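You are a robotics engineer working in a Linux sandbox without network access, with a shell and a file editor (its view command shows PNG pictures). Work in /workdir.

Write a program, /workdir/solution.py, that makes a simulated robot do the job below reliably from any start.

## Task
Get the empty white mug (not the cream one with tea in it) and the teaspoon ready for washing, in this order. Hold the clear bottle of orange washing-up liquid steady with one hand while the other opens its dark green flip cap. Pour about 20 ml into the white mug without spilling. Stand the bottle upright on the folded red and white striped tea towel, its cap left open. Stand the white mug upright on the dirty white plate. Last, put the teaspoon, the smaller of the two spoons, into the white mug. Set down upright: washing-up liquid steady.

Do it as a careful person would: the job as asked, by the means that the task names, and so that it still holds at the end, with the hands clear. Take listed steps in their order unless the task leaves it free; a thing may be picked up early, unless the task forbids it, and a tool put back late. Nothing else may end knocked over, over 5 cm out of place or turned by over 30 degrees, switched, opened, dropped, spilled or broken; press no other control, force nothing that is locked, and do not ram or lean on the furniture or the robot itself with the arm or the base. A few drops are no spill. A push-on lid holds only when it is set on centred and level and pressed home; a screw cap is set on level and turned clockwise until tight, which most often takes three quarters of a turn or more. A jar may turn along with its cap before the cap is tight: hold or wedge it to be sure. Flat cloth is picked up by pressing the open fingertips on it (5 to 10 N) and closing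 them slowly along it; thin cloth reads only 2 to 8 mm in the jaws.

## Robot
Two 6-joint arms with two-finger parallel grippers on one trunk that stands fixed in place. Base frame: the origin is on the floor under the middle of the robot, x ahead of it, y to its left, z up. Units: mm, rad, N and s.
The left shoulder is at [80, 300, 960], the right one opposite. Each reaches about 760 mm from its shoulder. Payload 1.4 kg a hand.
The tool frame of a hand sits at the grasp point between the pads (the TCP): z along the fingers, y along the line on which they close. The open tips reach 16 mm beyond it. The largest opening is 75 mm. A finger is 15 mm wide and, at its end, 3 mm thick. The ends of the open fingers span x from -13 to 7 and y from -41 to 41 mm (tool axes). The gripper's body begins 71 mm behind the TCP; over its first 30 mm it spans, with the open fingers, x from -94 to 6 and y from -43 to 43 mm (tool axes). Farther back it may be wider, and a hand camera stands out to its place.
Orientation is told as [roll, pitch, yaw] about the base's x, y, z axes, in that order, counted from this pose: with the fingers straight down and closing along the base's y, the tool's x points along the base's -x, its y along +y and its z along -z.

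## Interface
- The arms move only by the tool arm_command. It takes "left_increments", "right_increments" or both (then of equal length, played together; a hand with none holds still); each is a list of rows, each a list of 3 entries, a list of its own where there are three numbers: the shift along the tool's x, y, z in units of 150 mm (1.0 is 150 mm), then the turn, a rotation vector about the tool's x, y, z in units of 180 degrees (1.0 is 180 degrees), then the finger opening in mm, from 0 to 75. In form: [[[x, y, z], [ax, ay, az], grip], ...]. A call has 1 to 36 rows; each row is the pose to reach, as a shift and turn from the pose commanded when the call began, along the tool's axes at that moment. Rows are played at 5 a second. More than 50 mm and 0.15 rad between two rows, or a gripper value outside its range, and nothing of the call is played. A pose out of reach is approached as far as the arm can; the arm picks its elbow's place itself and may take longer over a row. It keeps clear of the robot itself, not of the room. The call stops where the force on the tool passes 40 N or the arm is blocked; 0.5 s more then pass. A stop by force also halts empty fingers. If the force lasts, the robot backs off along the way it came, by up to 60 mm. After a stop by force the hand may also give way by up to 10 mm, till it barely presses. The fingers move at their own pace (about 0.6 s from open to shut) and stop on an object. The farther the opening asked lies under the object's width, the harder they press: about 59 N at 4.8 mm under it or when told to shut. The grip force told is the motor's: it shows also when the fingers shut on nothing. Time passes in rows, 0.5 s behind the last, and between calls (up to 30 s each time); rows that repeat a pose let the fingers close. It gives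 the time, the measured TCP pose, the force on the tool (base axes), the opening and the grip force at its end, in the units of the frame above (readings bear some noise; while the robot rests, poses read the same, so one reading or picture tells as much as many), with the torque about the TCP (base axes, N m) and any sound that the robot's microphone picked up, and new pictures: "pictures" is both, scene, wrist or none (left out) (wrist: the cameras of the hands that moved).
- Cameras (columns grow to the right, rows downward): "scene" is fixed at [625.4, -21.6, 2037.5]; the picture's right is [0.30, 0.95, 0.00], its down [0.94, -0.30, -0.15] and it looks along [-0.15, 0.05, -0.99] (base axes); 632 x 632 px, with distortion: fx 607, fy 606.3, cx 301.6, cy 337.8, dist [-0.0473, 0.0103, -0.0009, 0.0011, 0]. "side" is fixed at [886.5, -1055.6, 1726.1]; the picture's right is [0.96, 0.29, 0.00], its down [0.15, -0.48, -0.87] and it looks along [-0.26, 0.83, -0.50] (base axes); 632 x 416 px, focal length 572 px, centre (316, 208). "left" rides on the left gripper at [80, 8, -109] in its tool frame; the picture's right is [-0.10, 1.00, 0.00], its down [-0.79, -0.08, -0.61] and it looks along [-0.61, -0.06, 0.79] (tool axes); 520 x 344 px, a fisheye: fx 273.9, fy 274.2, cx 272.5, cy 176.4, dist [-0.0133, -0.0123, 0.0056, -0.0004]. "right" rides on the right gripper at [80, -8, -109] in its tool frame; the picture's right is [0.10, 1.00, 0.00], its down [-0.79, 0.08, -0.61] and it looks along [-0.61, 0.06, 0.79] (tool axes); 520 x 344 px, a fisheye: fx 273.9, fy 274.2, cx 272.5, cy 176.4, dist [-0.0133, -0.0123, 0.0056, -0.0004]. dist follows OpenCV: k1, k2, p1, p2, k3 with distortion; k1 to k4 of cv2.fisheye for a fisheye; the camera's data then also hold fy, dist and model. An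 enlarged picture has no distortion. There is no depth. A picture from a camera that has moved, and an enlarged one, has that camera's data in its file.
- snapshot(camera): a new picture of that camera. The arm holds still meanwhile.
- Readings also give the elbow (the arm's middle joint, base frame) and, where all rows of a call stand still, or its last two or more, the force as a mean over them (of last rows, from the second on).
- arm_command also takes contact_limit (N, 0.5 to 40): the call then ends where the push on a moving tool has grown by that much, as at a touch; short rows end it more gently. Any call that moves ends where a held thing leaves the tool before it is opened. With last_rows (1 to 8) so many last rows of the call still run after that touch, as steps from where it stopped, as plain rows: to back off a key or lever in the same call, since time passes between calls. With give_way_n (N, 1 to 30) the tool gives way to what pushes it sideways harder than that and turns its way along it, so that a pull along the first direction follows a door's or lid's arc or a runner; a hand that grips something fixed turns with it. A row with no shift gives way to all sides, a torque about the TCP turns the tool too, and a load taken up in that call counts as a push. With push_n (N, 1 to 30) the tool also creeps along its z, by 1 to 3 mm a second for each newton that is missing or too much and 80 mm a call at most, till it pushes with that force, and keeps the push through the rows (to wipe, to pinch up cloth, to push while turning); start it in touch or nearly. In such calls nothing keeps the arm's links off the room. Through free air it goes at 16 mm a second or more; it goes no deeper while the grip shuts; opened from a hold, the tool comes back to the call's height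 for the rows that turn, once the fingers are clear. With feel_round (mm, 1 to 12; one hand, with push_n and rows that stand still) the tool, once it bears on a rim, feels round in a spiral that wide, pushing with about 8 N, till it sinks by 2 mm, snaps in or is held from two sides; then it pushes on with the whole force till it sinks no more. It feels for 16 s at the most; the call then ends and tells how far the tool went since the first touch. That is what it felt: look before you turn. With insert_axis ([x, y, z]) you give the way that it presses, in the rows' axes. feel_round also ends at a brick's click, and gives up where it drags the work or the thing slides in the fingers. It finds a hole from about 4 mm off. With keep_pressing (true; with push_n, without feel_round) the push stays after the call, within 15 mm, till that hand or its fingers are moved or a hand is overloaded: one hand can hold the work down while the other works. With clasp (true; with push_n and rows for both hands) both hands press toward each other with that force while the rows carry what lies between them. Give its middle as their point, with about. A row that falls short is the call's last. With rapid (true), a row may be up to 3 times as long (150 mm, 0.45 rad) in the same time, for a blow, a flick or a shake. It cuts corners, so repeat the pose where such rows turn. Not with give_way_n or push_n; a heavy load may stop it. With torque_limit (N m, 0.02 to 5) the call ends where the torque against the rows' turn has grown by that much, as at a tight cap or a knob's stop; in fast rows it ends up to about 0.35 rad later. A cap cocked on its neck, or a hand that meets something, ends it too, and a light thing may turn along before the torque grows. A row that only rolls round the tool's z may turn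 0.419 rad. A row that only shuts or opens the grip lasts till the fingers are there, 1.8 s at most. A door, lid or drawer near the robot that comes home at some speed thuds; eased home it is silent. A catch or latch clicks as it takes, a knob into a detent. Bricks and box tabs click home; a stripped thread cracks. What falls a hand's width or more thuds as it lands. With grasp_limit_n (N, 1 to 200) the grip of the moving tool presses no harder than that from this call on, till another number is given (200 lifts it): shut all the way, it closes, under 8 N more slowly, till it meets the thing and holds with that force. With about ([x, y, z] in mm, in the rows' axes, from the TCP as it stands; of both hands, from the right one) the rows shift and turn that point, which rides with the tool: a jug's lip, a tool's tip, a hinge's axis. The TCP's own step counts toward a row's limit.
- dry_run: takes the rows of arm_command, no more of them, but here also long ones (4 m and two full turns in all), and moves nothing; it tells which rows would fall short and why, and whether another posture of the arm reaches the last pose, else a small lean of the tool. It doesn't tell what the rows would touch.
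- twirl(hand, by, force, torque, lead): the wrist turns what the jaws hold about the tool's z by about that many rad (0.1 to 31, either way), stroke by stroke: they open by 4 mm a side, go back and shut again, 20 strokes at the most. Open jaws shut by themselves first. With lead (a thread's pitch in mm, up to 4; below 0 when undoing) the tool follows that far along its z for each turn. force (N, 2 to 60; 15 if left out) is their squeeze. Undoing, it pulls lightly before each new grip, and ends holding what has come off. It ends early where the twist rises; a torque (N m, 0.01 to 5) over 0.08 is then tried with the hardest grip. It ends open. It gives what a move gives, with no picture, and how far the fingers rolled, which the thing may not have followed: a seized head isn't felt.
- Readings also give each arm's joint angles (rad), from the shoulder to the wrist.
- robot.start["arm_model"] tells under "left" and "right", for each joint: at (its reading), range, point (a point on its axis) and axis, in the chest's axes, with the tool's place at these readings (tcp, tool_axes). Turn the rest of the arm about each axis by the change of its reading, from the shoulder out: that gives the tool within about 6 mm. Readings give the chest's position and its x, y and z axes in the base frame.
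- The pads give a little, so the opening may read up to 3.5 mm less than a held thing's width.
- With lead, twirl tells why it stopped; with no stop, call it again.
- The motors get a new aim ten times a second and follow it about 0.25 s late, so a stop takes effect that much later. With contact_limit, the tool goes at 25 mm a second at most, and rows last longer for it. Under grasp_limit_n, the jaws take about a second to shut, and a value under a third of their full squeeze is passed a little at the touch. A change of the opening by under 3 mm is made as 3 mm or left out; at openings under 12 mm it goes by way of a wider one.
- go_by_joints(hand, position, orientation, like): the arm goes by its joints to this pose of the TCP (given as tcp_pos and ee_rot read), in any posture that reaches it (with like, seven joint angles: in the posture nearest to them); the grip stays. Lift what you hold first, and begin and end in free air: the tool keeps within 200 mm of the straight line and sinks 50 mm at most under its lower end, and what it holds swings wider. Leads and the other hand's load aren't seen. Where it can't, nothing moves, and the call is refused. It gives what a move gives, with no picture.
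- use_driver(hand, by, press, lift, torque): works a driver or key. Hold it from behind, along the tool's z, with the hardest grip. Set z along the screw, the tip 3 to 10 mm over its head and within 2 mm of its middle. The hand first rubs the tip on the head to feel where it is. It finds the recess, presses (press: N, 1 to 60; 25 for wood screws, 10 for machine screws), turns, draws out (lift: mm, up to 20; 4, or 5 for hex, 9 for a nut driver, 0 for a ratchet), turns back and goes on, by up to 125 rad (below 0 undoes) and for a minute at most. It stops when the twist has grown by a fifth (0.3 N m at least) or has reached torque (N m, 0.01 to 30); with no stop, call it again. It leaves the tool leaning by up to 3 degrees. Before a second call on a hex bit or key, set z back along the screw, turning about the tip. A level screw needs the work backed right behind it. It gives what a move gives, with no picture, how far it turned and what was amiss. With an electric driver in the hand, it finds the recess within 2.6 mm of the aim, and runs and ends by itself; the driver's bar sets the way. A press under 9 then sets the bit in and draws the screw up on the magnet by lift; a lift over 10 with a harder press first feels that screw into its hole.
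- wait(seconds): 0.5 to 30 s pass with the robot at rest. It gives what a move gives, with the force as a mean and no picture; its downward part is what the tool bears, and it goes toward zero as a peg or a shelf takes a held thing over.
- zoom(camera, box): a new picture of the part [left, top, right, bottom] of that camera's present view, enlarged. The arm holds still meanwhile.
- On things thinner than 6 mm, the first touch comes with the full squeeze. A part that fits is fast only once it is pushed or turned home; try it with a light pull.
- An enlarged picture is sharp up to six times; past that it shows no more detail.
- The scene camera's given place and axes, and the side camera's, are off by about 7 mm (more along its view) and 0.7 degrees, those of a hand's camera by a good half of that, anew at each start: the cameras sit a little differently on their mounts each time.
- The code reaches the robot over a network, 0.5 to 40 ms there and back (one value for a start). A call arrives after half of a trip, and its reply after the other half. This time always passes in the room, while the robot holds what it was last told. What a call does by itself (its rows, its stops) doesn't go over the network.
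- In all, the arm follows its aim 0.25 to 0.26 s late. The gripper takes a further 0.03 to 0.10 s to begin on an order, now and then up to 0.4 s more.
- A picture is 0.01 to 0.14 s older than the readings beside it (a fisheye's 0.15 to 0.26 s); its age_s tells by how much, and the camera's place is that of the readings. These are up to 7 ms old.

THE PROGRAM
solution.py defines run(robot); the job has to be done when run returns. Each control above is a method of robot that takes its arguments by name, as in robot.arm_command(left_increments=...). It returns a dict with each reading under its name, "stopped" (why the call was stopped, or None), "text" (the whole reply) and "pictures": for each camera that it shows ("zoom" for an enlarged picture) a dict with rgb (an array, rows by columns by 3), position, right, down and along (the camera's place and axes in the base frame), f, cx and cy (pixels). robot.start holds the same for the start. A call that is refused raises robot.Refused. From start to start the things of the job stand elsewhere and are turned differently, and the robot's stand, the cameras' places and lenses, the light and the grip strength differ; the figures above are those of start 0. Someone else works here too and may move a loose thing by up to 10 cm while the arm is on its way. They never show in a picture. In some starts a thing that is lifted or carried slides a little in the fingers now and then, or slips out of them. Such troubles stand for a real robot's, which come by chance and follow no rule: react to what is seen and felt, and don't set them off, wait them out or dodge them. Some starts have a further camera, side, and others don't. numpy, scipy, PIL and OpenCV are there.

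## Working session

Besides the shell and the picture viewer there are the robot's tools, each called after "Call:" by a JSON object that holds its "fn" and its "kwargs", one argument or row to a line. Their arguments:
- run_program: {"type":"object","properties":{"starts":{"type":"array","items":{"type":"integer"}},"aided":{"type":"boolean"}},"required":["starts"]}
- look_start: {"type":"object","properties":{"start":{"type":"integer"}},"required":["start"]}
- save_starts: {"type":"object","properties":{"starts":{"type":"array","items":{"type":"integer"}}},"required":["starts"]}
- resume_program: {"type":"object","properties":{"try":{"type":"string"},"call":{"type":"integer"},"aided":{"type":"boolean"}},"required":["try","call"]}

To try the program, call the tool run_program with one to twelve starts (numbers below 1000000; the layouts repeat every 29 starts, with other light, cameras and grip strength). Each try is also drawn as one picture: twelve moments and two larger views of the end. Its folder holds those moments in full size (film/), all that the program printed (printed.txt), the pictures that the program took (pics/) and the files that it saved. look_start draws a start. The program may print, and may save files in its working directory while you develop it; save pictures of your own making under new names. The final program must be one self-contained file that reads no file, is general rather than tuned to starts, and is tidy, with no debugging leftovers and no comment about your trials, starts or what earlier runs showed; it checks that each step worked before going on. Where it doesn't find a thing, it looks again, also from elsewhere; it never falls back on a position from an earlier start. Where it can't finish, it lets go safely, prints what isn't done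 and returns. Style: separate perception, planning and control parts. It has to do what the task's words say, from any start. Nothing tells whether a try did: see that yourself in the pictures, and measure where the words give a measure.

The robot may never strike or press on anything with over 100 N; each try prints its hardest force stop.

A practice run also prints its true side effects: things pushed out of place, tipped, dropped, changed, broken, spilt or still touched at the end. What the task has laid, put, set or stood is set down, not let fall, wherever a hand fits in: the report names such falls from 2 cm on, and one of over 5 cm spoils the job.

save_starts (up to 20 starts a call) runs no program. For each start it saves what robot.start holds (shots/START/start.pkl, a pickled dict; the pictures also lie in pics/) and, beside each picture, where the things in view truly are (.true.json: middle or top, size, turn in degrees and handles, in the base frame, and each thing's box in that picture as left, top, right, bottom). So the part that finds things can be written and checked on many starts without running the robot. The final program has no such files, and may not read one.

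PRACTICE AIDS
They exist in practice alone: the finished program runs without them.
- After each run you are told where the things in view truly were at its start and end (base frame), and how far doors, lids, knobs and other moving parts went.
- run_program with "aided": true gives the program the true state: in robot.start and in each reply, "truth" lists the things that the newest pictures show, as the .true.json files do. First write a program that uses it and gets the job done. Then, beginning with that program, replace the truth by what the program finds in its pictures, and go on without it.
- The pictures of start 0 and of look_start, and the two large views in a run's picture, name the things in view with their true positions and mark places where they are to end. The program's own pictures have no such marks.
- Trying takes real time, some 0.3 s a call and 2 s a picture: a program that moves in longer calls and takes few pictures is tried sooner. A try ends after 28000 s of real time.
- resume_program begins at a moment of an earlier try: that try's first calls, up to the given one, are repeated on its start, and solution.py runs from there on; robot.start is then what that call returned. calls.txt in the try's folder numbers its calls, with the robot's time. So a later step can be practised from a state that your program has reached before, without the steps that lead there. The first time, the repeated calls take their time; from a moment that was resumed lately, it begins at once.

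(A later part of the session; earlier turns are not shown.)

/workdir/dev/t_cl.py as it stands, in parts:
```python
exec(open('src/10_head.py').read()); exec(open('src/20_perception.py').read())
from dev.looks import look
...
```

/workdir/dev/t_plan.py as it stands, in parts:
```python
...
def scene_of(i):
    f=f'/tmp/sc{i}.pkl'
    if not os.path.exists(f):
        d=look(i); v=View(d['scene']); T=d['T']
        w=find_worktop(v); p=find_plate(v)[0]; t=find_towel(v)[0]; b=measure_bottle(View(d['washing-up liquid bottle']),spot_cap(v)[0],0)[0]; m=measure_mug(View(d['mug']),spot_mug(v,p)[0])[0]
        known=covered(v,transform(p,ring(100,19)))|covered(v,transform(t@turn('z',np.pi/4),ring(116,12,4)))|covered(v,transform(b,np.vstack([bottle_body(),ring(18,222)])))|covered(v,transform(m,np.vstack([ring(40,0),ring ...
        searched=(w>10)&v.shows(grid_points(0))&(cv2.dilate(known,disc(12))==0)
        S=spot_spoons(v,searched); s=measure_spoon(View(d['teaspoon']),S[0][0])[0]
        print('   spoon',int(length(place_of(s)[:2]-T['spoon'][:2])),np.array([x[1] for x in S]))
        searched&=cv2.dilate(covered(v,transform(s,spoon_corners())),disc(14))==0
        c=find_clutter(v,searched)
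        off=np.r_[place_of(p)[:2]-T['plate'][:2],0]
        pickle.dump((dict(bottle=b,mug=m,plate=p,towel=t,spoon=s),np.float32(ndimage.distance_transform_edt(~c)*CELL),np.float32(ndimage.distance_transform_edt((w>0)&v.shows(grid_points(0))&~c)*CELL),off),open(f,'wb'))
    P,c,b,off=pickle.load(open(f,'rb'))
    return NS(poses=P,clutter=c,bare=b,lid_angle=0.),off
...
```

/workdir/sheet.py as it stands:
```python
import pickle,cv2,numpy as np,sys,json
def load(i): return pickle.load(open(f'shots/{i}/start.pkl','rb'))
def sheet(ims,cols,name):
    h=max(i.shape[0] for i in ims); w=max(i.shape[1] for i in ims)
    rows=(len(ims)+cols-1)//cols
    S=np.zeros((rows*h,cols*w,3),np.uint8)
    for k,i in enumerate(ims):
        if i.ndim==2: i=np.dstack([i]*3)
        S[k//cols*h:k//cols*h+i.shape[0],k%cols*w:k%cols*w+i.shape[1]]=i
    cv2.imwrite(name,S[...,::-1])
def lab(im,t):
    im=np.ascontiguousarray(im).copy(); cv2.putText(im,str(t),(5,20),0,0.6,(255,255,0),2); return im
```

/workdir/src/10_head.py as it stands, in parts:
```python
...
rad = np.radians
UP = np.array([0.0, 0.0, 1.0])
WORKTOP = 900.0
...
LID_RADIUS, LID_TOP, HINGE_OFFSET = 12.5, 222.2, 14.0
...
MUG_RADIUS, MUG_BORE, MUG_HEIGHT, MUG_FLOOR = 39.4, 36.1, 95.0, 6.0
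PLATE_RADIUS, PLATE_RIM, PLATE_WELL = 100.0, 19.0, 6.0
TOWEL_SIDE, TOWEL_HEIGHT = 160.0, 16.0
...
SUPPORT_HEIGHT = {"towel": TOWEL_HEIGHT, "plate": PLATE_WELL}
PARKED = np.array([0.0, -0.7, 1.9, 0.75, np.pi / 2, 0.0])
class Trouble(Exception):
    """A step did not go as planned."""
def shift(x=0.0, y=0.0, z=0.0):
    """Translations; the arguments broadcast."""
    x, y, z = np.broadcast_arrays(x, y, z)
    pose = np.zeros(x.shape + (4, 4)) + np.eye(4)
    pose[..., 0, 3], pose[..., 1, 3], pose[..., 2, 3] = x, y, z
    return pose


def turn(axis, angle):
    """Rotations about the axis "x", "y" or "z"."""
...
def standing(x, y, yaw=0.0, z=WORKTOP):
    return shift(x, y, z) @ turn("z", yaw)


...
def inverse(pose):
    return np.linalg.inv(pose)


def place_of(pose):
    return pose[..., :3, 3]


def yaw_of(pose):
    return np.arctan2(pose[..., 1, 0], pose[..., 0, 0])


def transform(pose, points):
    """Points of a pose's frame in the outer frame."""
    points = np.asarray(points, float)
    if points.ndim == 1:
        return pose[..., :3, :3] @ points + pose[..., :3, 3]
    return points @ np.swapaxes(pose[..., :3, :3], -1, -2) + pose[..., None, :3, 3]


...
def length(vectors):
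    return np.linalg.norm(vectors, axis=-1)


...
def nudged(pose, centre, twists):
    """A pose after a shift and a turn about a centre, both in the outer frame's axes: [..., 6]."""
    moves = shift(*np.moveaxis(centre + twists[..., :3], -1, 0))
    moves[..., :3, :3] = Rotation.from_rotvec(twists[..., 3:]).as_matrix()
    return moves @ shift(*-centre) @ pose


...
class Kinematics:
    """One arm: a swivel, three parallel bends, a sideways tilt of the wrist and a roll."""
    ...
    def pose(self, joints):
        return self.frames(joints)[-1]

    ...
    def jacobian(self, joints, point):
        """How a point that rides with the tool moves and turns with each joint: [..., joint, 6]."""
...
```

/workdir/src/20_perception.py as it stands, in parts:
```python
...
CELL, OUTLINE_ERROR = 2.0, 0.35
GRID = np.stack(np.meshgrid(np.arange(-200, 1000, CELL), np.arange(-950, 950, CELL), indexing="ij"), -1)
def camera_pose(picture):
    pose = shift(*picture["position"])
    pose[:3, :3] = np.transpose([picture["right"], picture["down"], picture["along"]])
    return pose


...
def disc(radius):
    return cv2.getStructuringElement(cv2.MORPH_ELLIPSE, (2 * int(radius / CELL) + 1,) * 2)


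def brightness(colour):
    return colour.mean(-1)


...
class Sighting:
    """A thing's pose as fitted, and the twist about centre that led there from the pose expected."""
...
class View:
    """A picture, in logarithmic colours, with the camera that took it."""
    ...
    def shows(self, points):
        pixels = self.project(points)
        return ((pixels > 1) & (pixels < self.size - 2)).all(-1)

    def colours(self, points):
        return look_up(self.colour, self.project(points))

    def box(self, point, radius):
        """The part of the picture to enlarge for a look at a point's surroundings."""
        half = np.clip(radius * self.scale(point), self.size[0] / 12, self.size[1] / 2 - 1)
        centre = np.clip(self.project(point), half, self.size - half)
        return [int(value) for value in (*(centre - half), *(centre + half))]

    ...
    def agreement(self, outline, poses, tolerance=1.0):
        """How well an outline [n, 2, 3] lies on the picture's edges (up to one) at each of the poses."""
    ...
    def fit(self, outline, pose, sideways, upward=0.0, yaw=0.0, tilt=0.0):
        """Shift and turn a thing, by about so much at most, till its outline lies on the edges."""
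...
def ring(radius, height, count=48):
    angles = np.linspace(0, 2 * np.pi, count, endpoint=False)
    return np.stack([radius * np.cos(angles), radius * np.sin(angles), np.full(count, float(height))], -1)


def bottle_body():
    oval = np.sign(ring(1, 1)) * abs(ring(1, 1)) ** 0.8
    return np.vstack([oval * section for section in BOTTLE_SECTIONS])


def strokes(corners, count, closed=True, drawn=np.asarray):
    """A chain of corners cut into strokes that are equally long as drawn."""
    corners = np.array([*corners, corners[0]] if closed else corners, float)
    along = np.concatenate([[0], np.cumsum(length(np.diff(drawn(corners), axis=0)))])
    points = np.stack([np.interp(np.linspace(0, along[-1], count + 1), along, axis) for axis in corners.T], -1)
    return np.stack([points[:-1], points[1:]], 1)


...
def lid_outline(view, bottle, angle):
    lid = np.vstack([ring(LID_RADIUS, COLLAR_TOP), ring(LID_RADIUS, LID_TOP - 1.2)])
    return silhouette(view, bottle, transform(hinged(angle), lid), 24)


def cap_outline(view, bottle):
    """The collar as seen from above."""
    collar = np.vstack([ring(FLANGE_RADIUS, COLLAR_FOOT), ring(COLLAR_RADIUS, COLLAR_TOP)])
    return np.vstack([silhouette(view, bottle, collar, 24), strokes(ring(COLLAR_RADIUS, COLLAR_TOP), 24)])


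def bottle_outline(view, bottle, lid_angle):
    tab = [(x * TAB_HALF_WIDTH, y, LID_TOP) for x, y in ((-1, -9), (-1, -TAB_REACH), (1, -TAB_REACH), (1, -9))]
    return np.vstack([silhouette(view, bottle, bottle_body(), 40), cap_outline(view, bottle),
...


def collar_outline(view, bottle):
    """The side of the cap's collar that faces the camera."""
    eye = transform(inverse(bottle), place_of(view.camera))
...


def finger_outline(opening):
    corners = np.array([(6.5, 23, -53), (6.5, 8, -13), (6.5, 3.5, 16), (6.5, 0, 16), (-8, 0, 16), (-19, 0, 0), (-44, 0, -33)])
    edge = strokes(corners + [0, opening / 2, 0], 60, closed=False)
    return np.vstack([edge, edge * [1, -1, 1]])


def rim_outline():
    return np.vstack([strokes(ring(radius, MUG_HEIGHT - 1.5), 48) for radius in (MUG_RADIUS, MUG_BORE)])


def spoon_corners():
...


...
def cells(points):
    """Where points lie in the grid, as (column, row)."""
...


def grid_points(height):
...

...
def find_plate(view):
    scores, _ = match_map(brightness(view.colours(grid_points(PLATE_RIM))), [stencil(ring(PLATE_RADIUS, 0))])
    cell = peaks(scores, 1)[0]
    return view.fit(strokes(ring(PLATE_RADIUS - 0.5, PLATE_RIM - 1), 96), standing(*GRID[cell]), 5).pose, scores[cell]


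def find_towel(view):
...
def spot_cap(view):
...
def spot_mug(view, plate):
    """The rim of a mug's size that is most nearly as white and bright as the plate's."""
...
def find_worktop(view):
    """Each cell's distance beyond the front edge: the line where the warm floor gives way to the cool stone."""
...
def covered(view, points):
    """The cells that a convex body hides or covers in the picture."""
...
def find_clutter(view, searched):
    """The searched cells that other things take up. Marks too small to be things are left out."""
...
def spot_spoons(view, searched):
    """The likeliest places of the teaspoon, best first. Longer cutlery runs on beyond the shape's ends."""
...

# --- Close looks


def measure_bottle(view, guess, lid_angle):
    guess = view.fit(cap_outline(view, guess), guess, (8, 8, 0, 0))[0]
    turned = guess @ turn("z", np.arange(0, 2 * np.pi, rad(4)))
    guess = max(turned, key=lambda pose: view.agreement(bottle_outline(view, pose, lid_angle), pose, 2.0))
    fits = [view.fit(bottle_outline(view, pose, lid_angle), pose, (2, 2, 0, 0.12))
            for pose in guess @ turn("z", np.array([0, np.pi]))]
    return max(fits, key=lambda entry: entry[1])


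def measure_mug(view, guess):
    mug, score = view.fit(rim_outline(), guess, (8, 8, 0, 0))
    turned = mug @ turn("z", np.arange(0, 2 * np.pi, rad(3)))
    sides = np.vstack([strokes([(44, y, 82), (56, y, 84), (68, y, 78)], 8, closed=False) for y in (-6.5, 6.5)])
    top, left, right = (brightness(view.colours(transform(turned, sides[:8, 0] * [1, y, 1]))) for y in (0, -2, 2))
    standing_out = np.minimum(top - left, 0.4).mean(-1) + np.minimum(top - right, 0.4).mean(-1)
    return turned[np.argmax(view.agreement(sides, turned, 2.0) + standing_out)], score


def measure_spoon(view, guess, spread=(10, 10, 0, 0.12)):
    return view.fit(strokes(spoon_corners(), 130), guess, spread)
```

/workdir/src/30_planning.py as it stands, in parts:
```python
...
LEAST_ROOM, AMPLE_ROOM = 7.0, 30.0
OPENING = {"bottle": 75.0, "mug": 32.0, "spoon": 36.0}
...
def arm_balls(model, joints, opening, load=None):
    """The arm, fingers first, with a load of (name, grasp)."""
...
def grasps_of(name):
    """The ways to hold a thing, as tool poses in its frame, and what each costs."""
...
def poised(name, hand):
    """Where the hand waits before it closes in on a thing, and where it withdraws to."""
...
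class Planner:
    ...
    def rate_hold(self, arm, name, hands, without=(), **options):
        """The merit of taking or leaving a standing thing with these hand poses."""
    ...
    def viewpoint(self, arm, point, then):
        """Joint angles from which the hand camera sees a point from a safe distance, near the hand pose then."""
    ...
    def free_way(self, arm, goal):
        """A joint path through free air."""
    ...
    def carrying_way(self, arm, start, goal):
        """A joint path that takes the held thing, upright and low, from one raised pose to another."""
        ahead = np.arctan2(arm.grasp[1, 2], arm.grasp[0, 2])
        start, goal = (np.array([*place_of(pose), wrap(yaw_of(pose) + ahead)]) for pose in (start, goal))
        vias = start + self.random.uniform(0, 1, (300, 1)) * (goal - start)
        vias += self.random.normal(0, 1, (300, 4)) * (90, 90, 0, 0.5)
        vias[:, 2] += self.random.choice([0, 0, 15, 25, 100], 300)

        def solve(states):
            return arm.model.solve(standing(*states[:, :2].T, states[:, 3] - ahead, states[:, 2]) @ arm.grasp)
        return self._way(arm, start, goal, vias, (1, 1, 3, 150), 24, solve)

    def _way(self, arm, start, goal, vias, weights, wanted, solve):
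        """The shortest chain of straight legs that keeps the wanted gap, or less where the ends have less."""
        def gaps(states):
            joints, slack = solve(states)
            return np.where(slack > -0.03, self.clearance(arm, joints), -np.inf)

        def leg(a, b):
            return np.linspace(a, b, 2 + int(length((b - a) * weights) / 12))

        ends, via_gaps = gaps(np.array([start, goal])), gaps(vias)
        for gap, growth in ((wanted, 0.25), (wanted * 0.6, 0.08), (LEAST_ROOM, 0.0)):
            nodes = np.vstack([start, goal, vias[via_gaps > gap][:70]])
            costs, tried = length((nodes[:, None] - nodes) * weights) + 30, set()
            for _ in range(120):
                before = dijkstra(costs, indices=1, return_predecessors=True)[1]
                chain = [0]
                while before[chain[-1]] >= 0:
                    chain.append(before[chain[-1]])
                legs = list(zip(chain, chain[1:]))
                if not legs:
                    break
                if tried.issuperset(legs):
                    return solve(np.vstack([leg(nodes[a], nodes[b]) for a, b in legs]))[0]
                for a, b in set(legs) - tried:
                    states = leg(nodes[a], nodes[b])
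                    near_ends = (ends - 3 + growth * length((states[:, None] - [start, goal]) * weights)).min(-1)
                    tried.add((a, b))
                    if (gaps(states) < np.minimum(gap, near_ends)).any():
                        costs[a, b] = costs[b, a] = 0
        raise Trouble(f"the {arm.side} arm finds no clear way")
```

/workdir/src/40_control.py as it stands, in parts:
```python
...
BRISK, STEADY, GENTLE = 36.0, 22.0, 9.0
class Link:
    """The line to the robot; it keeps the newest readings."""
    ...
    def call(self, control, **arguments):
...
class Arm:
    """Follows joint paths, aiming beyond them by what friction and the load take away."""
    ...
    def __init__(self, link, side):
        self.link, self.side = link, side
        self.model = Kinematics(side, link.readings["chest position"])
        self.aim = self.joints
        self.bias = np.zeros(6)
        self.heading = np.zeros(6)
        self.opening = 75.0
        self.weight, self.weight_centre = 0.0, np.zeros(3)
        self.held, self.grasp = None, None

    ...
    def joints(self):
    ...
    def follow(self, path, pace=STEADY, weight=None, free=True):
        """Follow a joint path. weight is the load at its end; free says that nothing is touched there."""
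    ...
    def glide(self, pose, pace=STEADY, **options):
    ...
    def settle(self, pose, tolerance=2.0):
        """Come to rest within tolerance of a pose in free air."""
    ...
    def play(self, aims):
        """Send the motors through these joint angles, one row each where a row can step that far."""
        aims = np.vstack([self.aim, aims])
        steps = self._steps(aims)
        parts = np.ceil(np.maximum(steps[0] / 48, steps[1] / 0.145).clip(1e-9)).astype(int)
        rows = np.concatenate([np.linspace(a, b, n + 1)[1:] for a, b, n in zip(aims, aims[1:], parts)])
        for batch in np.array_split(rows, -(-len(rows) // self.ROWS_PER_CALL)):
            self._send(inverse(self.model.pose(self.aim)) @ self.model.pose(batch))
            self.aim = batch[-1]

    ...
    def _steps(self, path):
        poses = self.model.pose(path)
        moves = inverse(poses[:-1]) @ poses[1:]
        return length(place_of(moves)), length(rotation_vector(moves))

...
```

View /workdir/view/a.png

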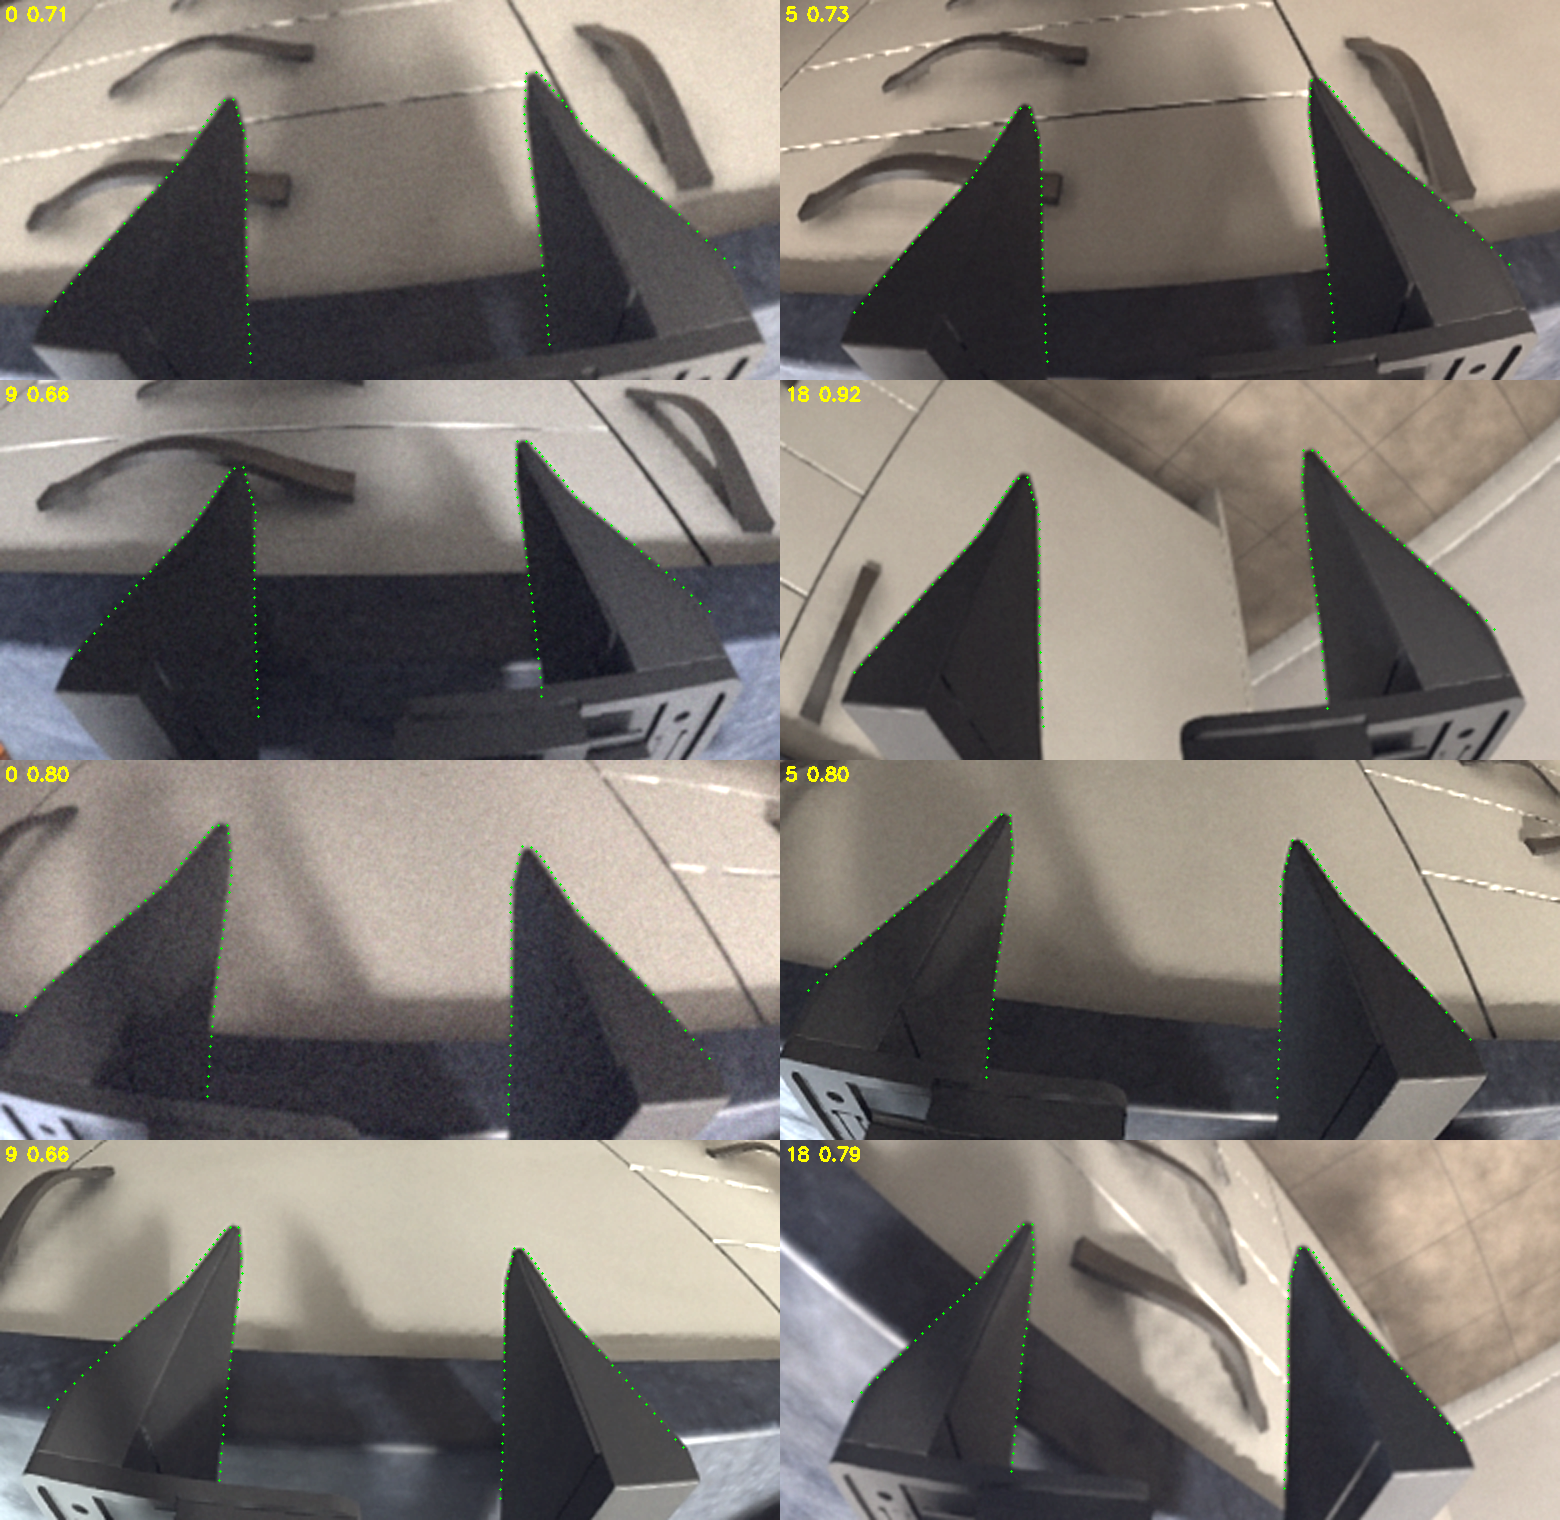

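```bash
cd /workdir && export PYTHONPATH=$PYTHONPATH:.; cat > /tmp/f3.py <<'EOF'
for f in ('10_head','20_perception'): exec(open(f'src/{f}.py').read())
from sheet import *
np.set_printoptions(precision=2,suppress=True,linewidth=200)
V=[]
for side in ('left','right'):
    for i in range(20):
        d=load(i); k=Kinematics(side,d['chest position']); tool=k.pose(np.delete(d[side+'_joint angles'],2))
        p=d['pictures'][side]; V.append(View(p,inverse(tool)@camera_pose(p)))
C=np.array([(6.5, 23, -53), (6.5, 8, -13), (6.5, 3.5, 16), (6.5, 0, 16), (-8, 0, 16), (-19, 0, 0), (-44, 0, -33)])
def O(C):
    e=strokes(C+[0,37.45,0],60,closed=False); return np.vstack([e,e*[1,-1,1]])
for it in range(4):
    S=[v.fit(O(C),np.eye(4),7,7,0.012,0.012) for v in V]; R=np.array([[*s.twist,s.score] for s in S]); m=R.mean(0)[:6]*[1,0,1,0,1,0]
    R[:,3:6]*=57.3; print(R.mean(0),R.std(0))
    M=nudged(np.eye(4),S[0].centre,m); P=[s.pose@inverse(M) for s in S]
    def cost(x):
        D=C.copy(); D[0,1],D[1,1],D[1,2],D[2,1],D[2,2],D[4,0],D[5,0],D[6,0],D[0,0]=x; D[3,2]=D[4,2]=D[2,2]; D[1,0]=(D[0,0]*29+6.5*40)/69
        cost.D=D; o=O(D); return -np.mean([v.agreement(o,p) for v,p in zip(V,P)])
    r=optimize.minimize(cost,[C[0,1],C[1,1],C[1,2],C[2,1],C[2,2],C[4,0],C[5,0],C[6,0],C[0,0]],method='Powell',options=dict(maxfev=500,xtol=.05),bounds=[(15,30),(5,12),(-20,-5),(1,5),(12,17),(-13,-2),(-28,-12),(-55,-35),(3,12)]); cost(r.x); C=cost.D; print(r.fun,C.round(1).tolist())
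EOF
time python3 /tmp/f3.py
```

```text
[ 1.15 -0.62 -2.43  0.07 -0.88 -0.09  0.74] [3.55 2.62 3.8  0.31 0.14 0.39 0.07]
-0.7897910697747624 [[7.1, 24.1, -53.0], [6.8, 7.3, -11.4], [6.5, 3.1, 14.7], [6.5, 0.0, 14.7], [-3.7, 0.0, 14.7], [-16.5, 0.0, 0.0], [-36.7, 0.0, -33.0]]
[ 0.03 -0.6   0.13  0.11  0.12  0.03  0.8 ] [3.56 2.6  3.83 0.31 0.29 0.45 0.07]
-0.7978697359106267 [[7.8, 23.3, -53.0], [7.1, 7.4, -12.6], [6.5, 3.1, 14.6], [6.5, 0.0, 14.6], [-3.6, 0.0, 14.6], [-16.6, 0.0, 0.0], [-36.4, 0.0, -33.0]]
[-0.01 -0.56  0.25  0.17  0.14  0.11  0.8 ] [3.57 2.6  3.88 0.31 0.32 0.42 0.08]
-0.7991303790965879 [[8.2, 22.9, -53.0], [7.2, 7.3, -12.5], [6.5, 3.2, 14.5], [6.5, 0.0, 14.5], [-3.6, 0.0, 14.5], [-16.3, 0.0, 0.0], [-36.3, 0.0, -33.0]]
[-0.07 -0.56  0.44  0.18  0.14  0.11  0.8 ] [3.58 2.63 3.83 0.28 0.38 0.36 0.08]
-0.800665904790395 [[8.7, 22.2, -53.0], [7.4, 6.9, -12.4], [6.5, 3.2, 14.8], [6.5, 0.0, 14.8], [-3.5, 0.0, 14.8], [-16.5, 0.0, 0.0], [-36.1, 0.0, -33.0]]
real	0m21.785s
user	0m20.589s
sys	0m1.584s
```

```bash
cd /workdir && export PYTHONPATH=$PYTHONPATH:.; python3 - <<'EOF'
s=open('src/20_perception.py').read()
s=s.replace('''    corners = np.array([(6.5, 23, -53), (6.5, 8, -13), (6.5, 3.5, 16), (6.5, 0, 16), (-8, 0, 16), (-19, 0, 0), (-44, 0, -33)])
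''','''    corners = np.array([(7.8, 23.3, -53), (7, 7.3, -12.5), (6.5, 3.1, 14.6), (6.5, 0, 14.6), (-3.6, 0, 14.6),
                        (-16.5, 0, 0), (-36.4, 0, -33)])
''')
s=s.replace("strokes(ring(PLATE_RADIUS - 0.5, PLATE_RIM - 1), 96)","plate_outline()")
s=s.replace('''def rim_outline():''','''def plate_outline():
    return strokes(ring(PLATE_RADIUS - 0.5, PLATE_RIM - 1), 96)


def rim_outline():''')
old=s[s.index('# --- Close looks'):]
new='''# --- Close looks


def measure_bottle(view, guess, lid_angle):
    guess = view.fit(cap_outline(view, guess), guess, 10).pose
    turned = guess @ turn("z", np.arange(0, 2 * np.pi, rad(4)))
    guess = max(turned, key=lambda pose: view.agreement(bottle_outline(view, pose, lid_angle), pose, 2.0))
    fits = [view.fit(bottle_outline(view, pose, lid_angle), pose, 2, yaw=0.1)
            for pose in guess @ turn("z", np.array([0, np.pi]))]
    return max(fits, key=lambda fit: fit.score)


def measure_lid(view, bottle):
    angles = rad(np.arange(0, 181, 10))
    return max(angles, key=lambda angle: view.agreement(lid_outline(view, bottle, angle), bottle, 2.0))


def measure_mug(view, guess):
    mug = view.fit(rim_outline(), guess, 10)
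    turned = mug.pose @ turn("z", np.arange(0, 2 * np.pi, rad(3)))
    sides = np.vstack([strokes([(44, y, 82), (56, y, 84), (68, y, 78)], 8, closed=False) for y in (-6.5, 6.5)])
    top, left, right = (brightness(view.colours(transform(turned, sides[:8, 0] * [1, y, 1]))) for y in (0, -2, 2))
    standing_out = np.minimum(top - left, 0.4).mean(-1) + np.minimum(top - right, 0.4).mean(-1)
    return Sighting(turned[np.argmax(view.agreement(sides, turned, 2.0) + standing_out)], mug.score)


def measure_spoon(view, guess):
    return view.fit(strokes(spoon_corners(), 130), guess, 10, yaw=0.12)


def outline_of(name, view, pose, lid_angle):
    """What a hand camera finds a thing by."""
    if name == "bottle":
        return collar_outline(view, pose)
    return {"mug": rim_outline(), "plate": plate_outline(), "spoon": strokes(spoon_corners(), 130)}[name]


def shadow_of(view, balls):
    """The cells that these balls (x, y, z, radius) hide from the camera."""
    eye, shadow = place_of(view.camera), np.zeros(GRID.shape[:2], np.uint8)
    for *centre, radius in balls[balls[:, 2] < eye[2] - 100]:
        gain = (eye[2] - WORKTOP) / (eye[2] - centre[2])
        cv2.circle(shadow, np.int32(cells(eye + (centre - eye) * gain)), int((radius + 22) * gain / CELL), 1, -1)
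    return shadow


def hulls_of(name, pose):
    """Points whose convex hull holds a thing."""
    points = {"bottle": np.vstack([bottle_body(), ring(32, LID_TOP)]),
              "mug": np.vstack([ring(MUG_RADIUS, 0), ring(MUG_RADIUS, MUG_HEIGHT), [(80, 0, 20), (80, 0, 85)]]),
              "plate": ring(PLATE_RADIUS, PLATE_RIM),
              "towel": transform(turn("z", np.pi / 4), ring(116, TOWEL_HEIGHT, 4)),
              "spoon": spoon_corners()}[name]
    return transform(pose, points)


# --- What the robot knows of the room


@dataclass
class Scene:
    """The job's things, and for each cell its distance to other things and to the bare worktop's border."""
    poses: dict = field(default_factory=dict)
    lid_angle: float = 0.0
    clutter: np.ndarray = None
    bare: np.ndarray = None

    def distance(self, name, other):
        return length(place_of(self.poses[name] - self.poses[other])[:2])

    def supported(self, pose):
        """The pose at the height of what lies under it."""
        heights = [height for name, height in SUPPORT_HEIGHT.items()
                   if length(place_of(pose - self.poses[name])[:2]) < 75]
        return standing(*place_of(pose)[:2], yaw_of(pose), WORKTOP + max(heights, default=0))


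class Calibration:
    """A Kalman filter for the scene camera's offset and for the zeros of both arms' joints."""

    OFFSET, ZEROS = np.array([20.0, 20.0]), np.array([0.015, 0.02, 0.02, 0.045, 0.045, 0.045])
    THING = np.diag([3.0, 3.0, 1.0, 0.005, 0.005, 0.03]) ** 2
    DRIFT, GATE = 0.2, 45.0

    def __init__(self, models):
        self.models = models
        self.covariance = np.diag(np.concatenate([self.OFFSET, self.ZEROS, self.ZEROS]) ** 2)

    def slots(self, model):
        return 2 + 6 * self.models.index(model) + np.arange(6)

    def loosen(self, model, share=1.0):
        """The zeros change a little with the arm's posture."""
        self.covariance[self.slots(model), self.slots(model)] += (share * self.DRIFT * self.ZEROS) ** 2

    def effects(self, model, joints, point):
        """How each unknown shifts and turns a point that rides with the hand."""
        effects = np.eye(6, 14) * [[1], [1], [0], [0], [0], [0]]
        effects[:, self.slots(model)] = model.jacobian(joints, transform(inverse(model.pose(joints)), point)).T
        return effects

    def doubt(self, model, joints, point):
        """How far off the hand may be, relative to a thing at that point: the spread of the twist."""
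        effects = self.effects(model, joints, point)
        return np.sqrt(np.diag(effects @ self.covariance @ effects.T + self.THING))

    def learn(self, model, joints, sighting, held=False):
        """Take in a sighting of a standing thing by the hand's camera, or of a held one by the scene camera.
        Gives the twist by which the thing itself is taken to be off, or None for a sighting that cannot be."""
        effects = self.effects(model, joints, sighting.centre) * (1 if held else -1)
        expected = effects @ self.covariance @ effects.T + self.THING
        weights = np.linalg.solve(np.eye(6) + sighting.information @ expected, sighting.information)
        if sighting.twist @ weights @ sighting.twist > self.GATE:
            return None
        gain = self.covariance @ effects.T @ weights
        change = gain @ sighting.twist
        self.covariance -= gain @ effects @ self.covariance
        for each in self.models:
            each.offset = each.offset + [*change[:2], 0]
            each.zero = each.zero + change[self.slots(each)]
        return self.THING @ weights @ sighting.twist


class Eyes:
    """Takes the pictures and keeps the scene and the calibration up to date."""

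    LEAST_SCORE = {"plate": 0.4, "towel": 0.6, "bottle": 0.38, "mug": 0.4, "spoon": 0.42}

    def __init__(self, link, arms):
        self.link, self.arms = link, arms
        self.scene, self.overview = Scene(), None
        self.calibration = Calibration([arm.model for arm in arms])
        self.mounts = {arm: self.find_mount(arm, link.readings["pictures"][arm.side]) for arm in arms}

    @staticmethod
    def find_mount(arm, picture):
        """The hand camera's true pose in the tool's frame, from where it sees the fingers."""
        told = inverse(arm.nominal.pose(arm.joints)) @ camera_pose(picture)
        fingers = View(picture, told).fit(finger_outline(arm.gap), np.eye(4), 8, 8, 0.01, 0.01)
        return inverse(fingers.pose) @ told if fingers.score > 0.4 else told

    def picture(self, camera):
        return self.link.call("snapshot", camera=camera)["pictures"][camera]

    def close_up(self, point, radius=100):
        return View(self.link.call("zoom", camera="scene", box=self.overview.box(point, radius))["pictures"]["zoom"])

    def hand_view(self, arm):
        self.link.call("wait", seconds=0.5)
        return View(self.picture(arm.side), arm.pose @ self.mounts[arm])

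    def note(self, name, pose, score):
        if score < self.LEAST_SCORE[name]:
            raise Trouble(f"the {name} is not to be seen")
        self.scene.poses[name] = pose

    def survey(self, robot_balls, without=()):
        """Find the things, and what else is on the worktop, with the scene camera."""
        scene, view = self.scene, View(self.picture("scene"))
        self.overview = view
        self.note("plate", *find_plate(view))
        self.note("towel", *find_towel(view))
        if "bottle" not in without:
            guess = scene.supported(spot_cap(view)[0])
            bottle = measure_bottle(self.close_up(transform(guess, 130 * UP)), guess, scene.lid_angle)
            self.note("bottle", bottle.pose, bottle.score)
        if "mug" not in without:
            guess = scene.supported(spot_mug(view, scene.poses["plate"])[0])
            mug = measure_mug(self.close_up(transform(guess, 70 * UP)), guess)
            self.note("mug", mug.pose, mug.score)
        worktop = find_worktop(view)
        seen = (worktop > 0) & view.shows(grid_points(0)) & (shadow_of(view, robot_balls) == 0)

        def searched():
            taken = np.max([covered(view, hulls_of(*thing)) for thing in scene.poses.items()], 0)
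            return seen & (worktop > 10) & (cv2.dilate(taken, disc(12)) == 0)
        if "spoon" not in without:
            scene.poses.pop("spoon", None)
            guess = spot_spoons(view, searched())[0][0]
            spoon = measure_spoon(self.close_up(place_of(guess)), guess)
            self.note("spoon", spoon.pose, spoon.score)
        clutter = find_clutter(view, searched())
        scene.clutter, scene.bare = (np.float32(ndimage.distance_transform_edt(region) * CELL)
                                     for region in (~clutter, seen & ~clutter))

    def sight(self, arm, name):
        """Look at a standing thing with a hand's camera, and bring hand and thing into agreement."""
        view, pose = self.hand_view(arm), self.scene.poses[name]
        outline = outline_of(name, view, pose, self.scene.lid_angle)
        self.calibration.loosen(arm.model)
        doubt = 2.5 * self.calibration.doubt(arm.model, arm.joints, transform(pose, outline.mean((0, 1))))
        seen = view.fit(outline, pose, doubt[:2].max(), doubt[2], doubt[5], doubt[3:5].max())
        error = self.calibration.learn(arm.model, arm.joints, seen) if seen.score > 0.3 else None
        if error is None:
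            raise Trouble(f"the {arm.side} hand does not see the {name} where it was")
        pose = nudged(pose, seen.centre, error * [1, 1, 1, 0, 0, 1])
        self.scene.poses[name] = pose


'''
s=s.replace(old,new)
open('src/20_perception.py','w').write(s)

s=open('src/40_control.py').read()
s=s.replace('''        self.model = Kinematics(side, link.readings["chest position"])
''','''        self.nominal, self.model = (Kinematics(side, link.readings["chest position"]) for _ in range(2))
''')
s=s.replace("inverse(self.model.pose(self.aim)) @ self.model.pose(batch))","inverse(self.nominal.pose(self.aim)) @ self.nominal.pose(batch))")
s=s.replace("        poses = self.model.pose(path)\n        moves","        poses = self.nominal.pose(path)\n        moves")
open('src/40_control.py','w').write(s)

s=open('src/30_planning.py').read()
old=s[s.index('        ends, via_gaps = gaps'):]
new='''        ends, via_gaps = gaps(np.array([start, goal])), gaps(vias)
        for gap, growth in ((wanted, 0.25), (wanted * 0.6, 0.08), (LEAST_ROOM, 0.0)):
            def blocked(states):
                near_ends = (ends - 3 + growth * length((states[:, None] - [start, goal]) * weights)).min(-1)
                return gaps(states) < np.minimum(gap, near_ends)

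            nodes = np.vstack([start, goal, vias[via_gaps > gap][:50]])
            costs, clear = length((nodes[:, None] - nodes) * weights) + 30, set()
            while True:
                before = dijkstra(costs, indices=1, return_predecessors=True)[1]
                chain = [0]
                while before[chain[-1]] >= 0:
                    chain.append(before[chain[-1]])
                legs = list(zip(chain, chain[1:]))
                if not legs:
                    break
                if clear.issuperset(legs):
                    return solve(np.vstack([leg(nodes[a], nodes[b]) for a, b in legs]))[0]
                for a, b in set(legs) - clear:
                    if blocked(leg(nodes[a], nodes[b])).any():
                        costs[a, b] = costs[b, a] = 0
                    else:
                        clear.add((a, b))
        raise Trouble(f"the {arm.side} arm finds no clear way")


'''
s=s.replace(old,new)
s=s.replace('''        vias[:, 2] += self.random.choice([0, 0, 15, 25, 100], 300)
''','''        vias[:, 2] += self.random.choice([0, 0, 15, 25], 300)
        vias = np.vstack([[end + [0, 0, rise, 0] for end in (start, goal) for rise in (25, 95, 130)], vias])
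''')
open('src/30_planning.py','w').write(s)
EOF
sed -i 's/\[0\]; t=find_towel(v)\[0\]; b=measure_bottle(View(d\[.washing-up liquid bottle.\]),spot_cap(v)\[0\],0)\[0\]; m=measure_mug(View(d\[.mug.\]),spot_mug(v,p)\[0\])\[0\]/[0]; t=find_towel(v)[0]; b=measure_bottle(View(d["washing-up liquid bottle"]),spot_cap(v)[0],0).pose; m=measure_mug(View(d["mug"]),spot_mug(v,p)[0]).pose/; s/S\[0\]\[0\])\[0\]/S[0][0]).pose/' dev/t_plan.py
python3 dev/t_plan.py 4 6 12 13 10 19
```

```text
4 L:b y12 p0 open(504,70,-81) a-9 2.4| VIA(544,80,-51) L:b y-51 p0 pour y-26 p0 1.5| towel -11 2.0| L:m y-30 p40 plate 2.4| R:s y-35 p77 in y19 p4 h11 2.3 7s
6 L:b y-10 p0 open(400,-12,-80) a-19 2.5| pour y-15 p0 1.5| towel -27 0.5| L:m y-77 p29 plate 2.7| R:s y21 p71 in y-19 p4 h11 1.8 4s
12 R:b y16 p0 open(516,132,95) a19 2.1| VIA(530,174,11) L:b y11 p0 pour y14 p0 1.6| towel -32 -0.8| L:m y42 p40 VIA(520,-10,120) R:m y10 p49 plate 2.8| R:s y-13 p49 VIA(492,-382,101) R:s y-78 p77 in y50 p4 h11 2.3 7s
13 R:b y70 p0 open(506,194,99) a19 2.0| VIA(546,194,6) L:b y6 p0 pour y-5 p0 1.7| towel -5 2.4| L:m y-37 p29 plate 2.7| FAIL no hand can take the spoon where it is 5s
10 R:b y-5 p0 open(508,56,75) a29 1.8| VIA(538,70,-6) L:b y-6 p0 pour y-8 p0 1.6| towel -6 2.3| L:m y-21 p40 plate 2.5| R:s y-19 p71 in y29 p4 h11 1.8 4s
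19 R:b y38 p0 open(454,176,97) a29 2.0| VIA(504,212,21) L:b y21 p0 pour y-23 p0 1.4| towel -12 2.0| L:m y-42 p29 plate 2.6| FAIL no hand can take the spoon where it is 7s
```

```bash
cd /workdir && export PYTHONPATH=$PYTHONPATH:.; cat > src/50_job.py <<'EOF'
# ======================================================================================
# The job
# ======================================================================================

LANDMARK_HEIGHT = {"bottle": 204.0, "mug": MUG_HEIGHT, "plate": PLATE_RIM, "spoon": 5.0}


class Job:
    def __init__(self, robot):
        self.link = Link(robot)
        self.arms = [Arm(self.link, side) for side in ("left", "right")]
        self.eyes = Eyes(self.link, self.arms)
        self.scene = self.eyes.scene
        self.planner = Planner(self.scene, self.arms)

    def stow(self):
        for arm in self.arms:
            arm.glide(shift(-30, 0, 125) @ arm.pose, BRISK)
            arm.follow(np.linspace(arm.joints, PARKED, 30), BRISK)

    def go(self, arm, joints):
        arm.follow(self.planner.free_way(arm, joints), BRISK)

    def survey(self):
        self.eyes.survey(np.vstack([arm_balls(arm.model, arm.joints, arm.gap) for arm in self.arms]),
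                         [arm.held for arm in self.arms])

    def look_at(self, arm, name, then):
        point = transform(self.scene.poses[name], LANDMARK_HEIGHT[name] * UP)
        self.go(arm, self.planner.viewpoint(arm, point, then))
        self.eyes.sight(arm, name)

    def calibrate(self):
        for arm in self.arms:
            self.look_at(arm, "plate", arm.pose)
            self.go(arm, PARKED)
EOF
cat > dev/harness.py <<'EOF'

# ---- harness
import pickle,time,traceback
np.set_printoptions(precision=1,suppress=True,linewidth=200)
LOG=[]; TRUTH={}
def truth_of(reply):
    for t in reply.get('truth') or []:
        k={'washing-up liquid bottle':'bottle','folded tea towel':'towel','side plate':'plate','teaspoon':'spoon','flip lid':'lid'}.get(t['name'],t['name'])
        if k=='mug' and ('tea' in str(t) or t.get('_skip')): continue
        if k=='mug':
            if any(u is not t and u['name']=='mug' and reply['truth'].index(u)<reply['truth'].index(t) for u in reply['truth']): continue
            if 'mug' in TRUTH and length(np.subtract(t['centre'],TRUTH['mug']['centre']))>330: continue
        TRUTH[k]=t
_call=Link.call
def call(self,control,**kw):
    r=_call(self,control,**kw); truth_of(r); call.n+=1; call.t=self.readings['t']; return r
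call.n=0; call.t=0; Link.call=call
def say(*a): print('[%d %.0fs]'%(call.n,call.t),*a)
_fit=View.fit
def fit(self,outline,pose,*a,**k):
    s=_fit(self,outline,pose,*a,**k); fit.last=dict(picture=self.picture,camera=self.camera,outline=outline,pose=pose,args=a,found=s.pose,score=s.score,twist=s.twist); return s
View.fit=fit
_sight=Eyes.sight
def sight(self,arm,name,*a,**k):
    before=arm.pose
    try: return _sight(self,arm,name,*a,**k)
    finally:
        L=dict(fit.last,name=name,side=arm.side,call=call.n,hand=before,lid=self.scene.lid_angle); LOG.append(L); t=L['twist']
        say('sight',arm.side,name,'%.2f'%L['score'],t[:3],np.degrees(t[3:]),'range',np.array(L['args'][:2]))
Eyes.sight=sight
def dump(): pickle.dump(LOG,open('log.pkl','wb'))
EOF
cat > dev/c2.py <<'EOF'
def run(robot):
    truth_of(robot.start); j=Job(robot); j.stow(); j.survey(); j.calibrate(); P=j.planner
    for name in ('bottle','mug','spoon'):
        try:
            G,C=grasps_of(name)
            arm,g,m=max(((a,g,m) for a in j.arms for g,m in zip(G,P.rate_hold(a,name,j.scene.poses[name]@G)-C)),key=lambda t:t[2])
            if m==-np.inf: say('no grasp',name); continue
            arm.fingers(OPENING[name])
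            def S(f):
                try: f()
                except Trouble as t: say(t)
            S(lambda:j.look_at(arm,name,j.scene.poses[name]@g))
            j.go(arm,arm.model.solve(poised(name,j.scene.poses[name]@g))[0]); S(lambda:j.eyes.sight(arm,name))
            if name=='bottle':
                arm.settle(poised(name,j.scene.poses[name]@g)); arm.glide(j.scene.poses[name]@g); S(lambda:j.eyes.sight(arm,name)); arm.glide(poised(name,j.scene.poses[name]@g))
            j.go(arm,PARKED)
        except Trouble as t: say(t)
    say([a.model.zero*57.3 for a in j.arms],j.arms[0].model.offset, place_of(j.scene.poses['plate'])-TRUTH['plate']['centre'])
    dump()
EOF
cat > mk.sh <<'EOF'
#!/bin/bash
# mk.sh [dev files...]: builds solution.py
cd /workdir; cat src/10_head.py src/20_perception.py src/30_planning.py src/40_control.py src/50_job.py > solution.py
for f in "$@"; do cat dev/$f.py >> solution.py; done; python3 -c "import ast;ast.parse(open('solution.py').read())"
EOF
chmod +x mk.sh; ./mk.sh harness c2
```

```text
(no output)
```

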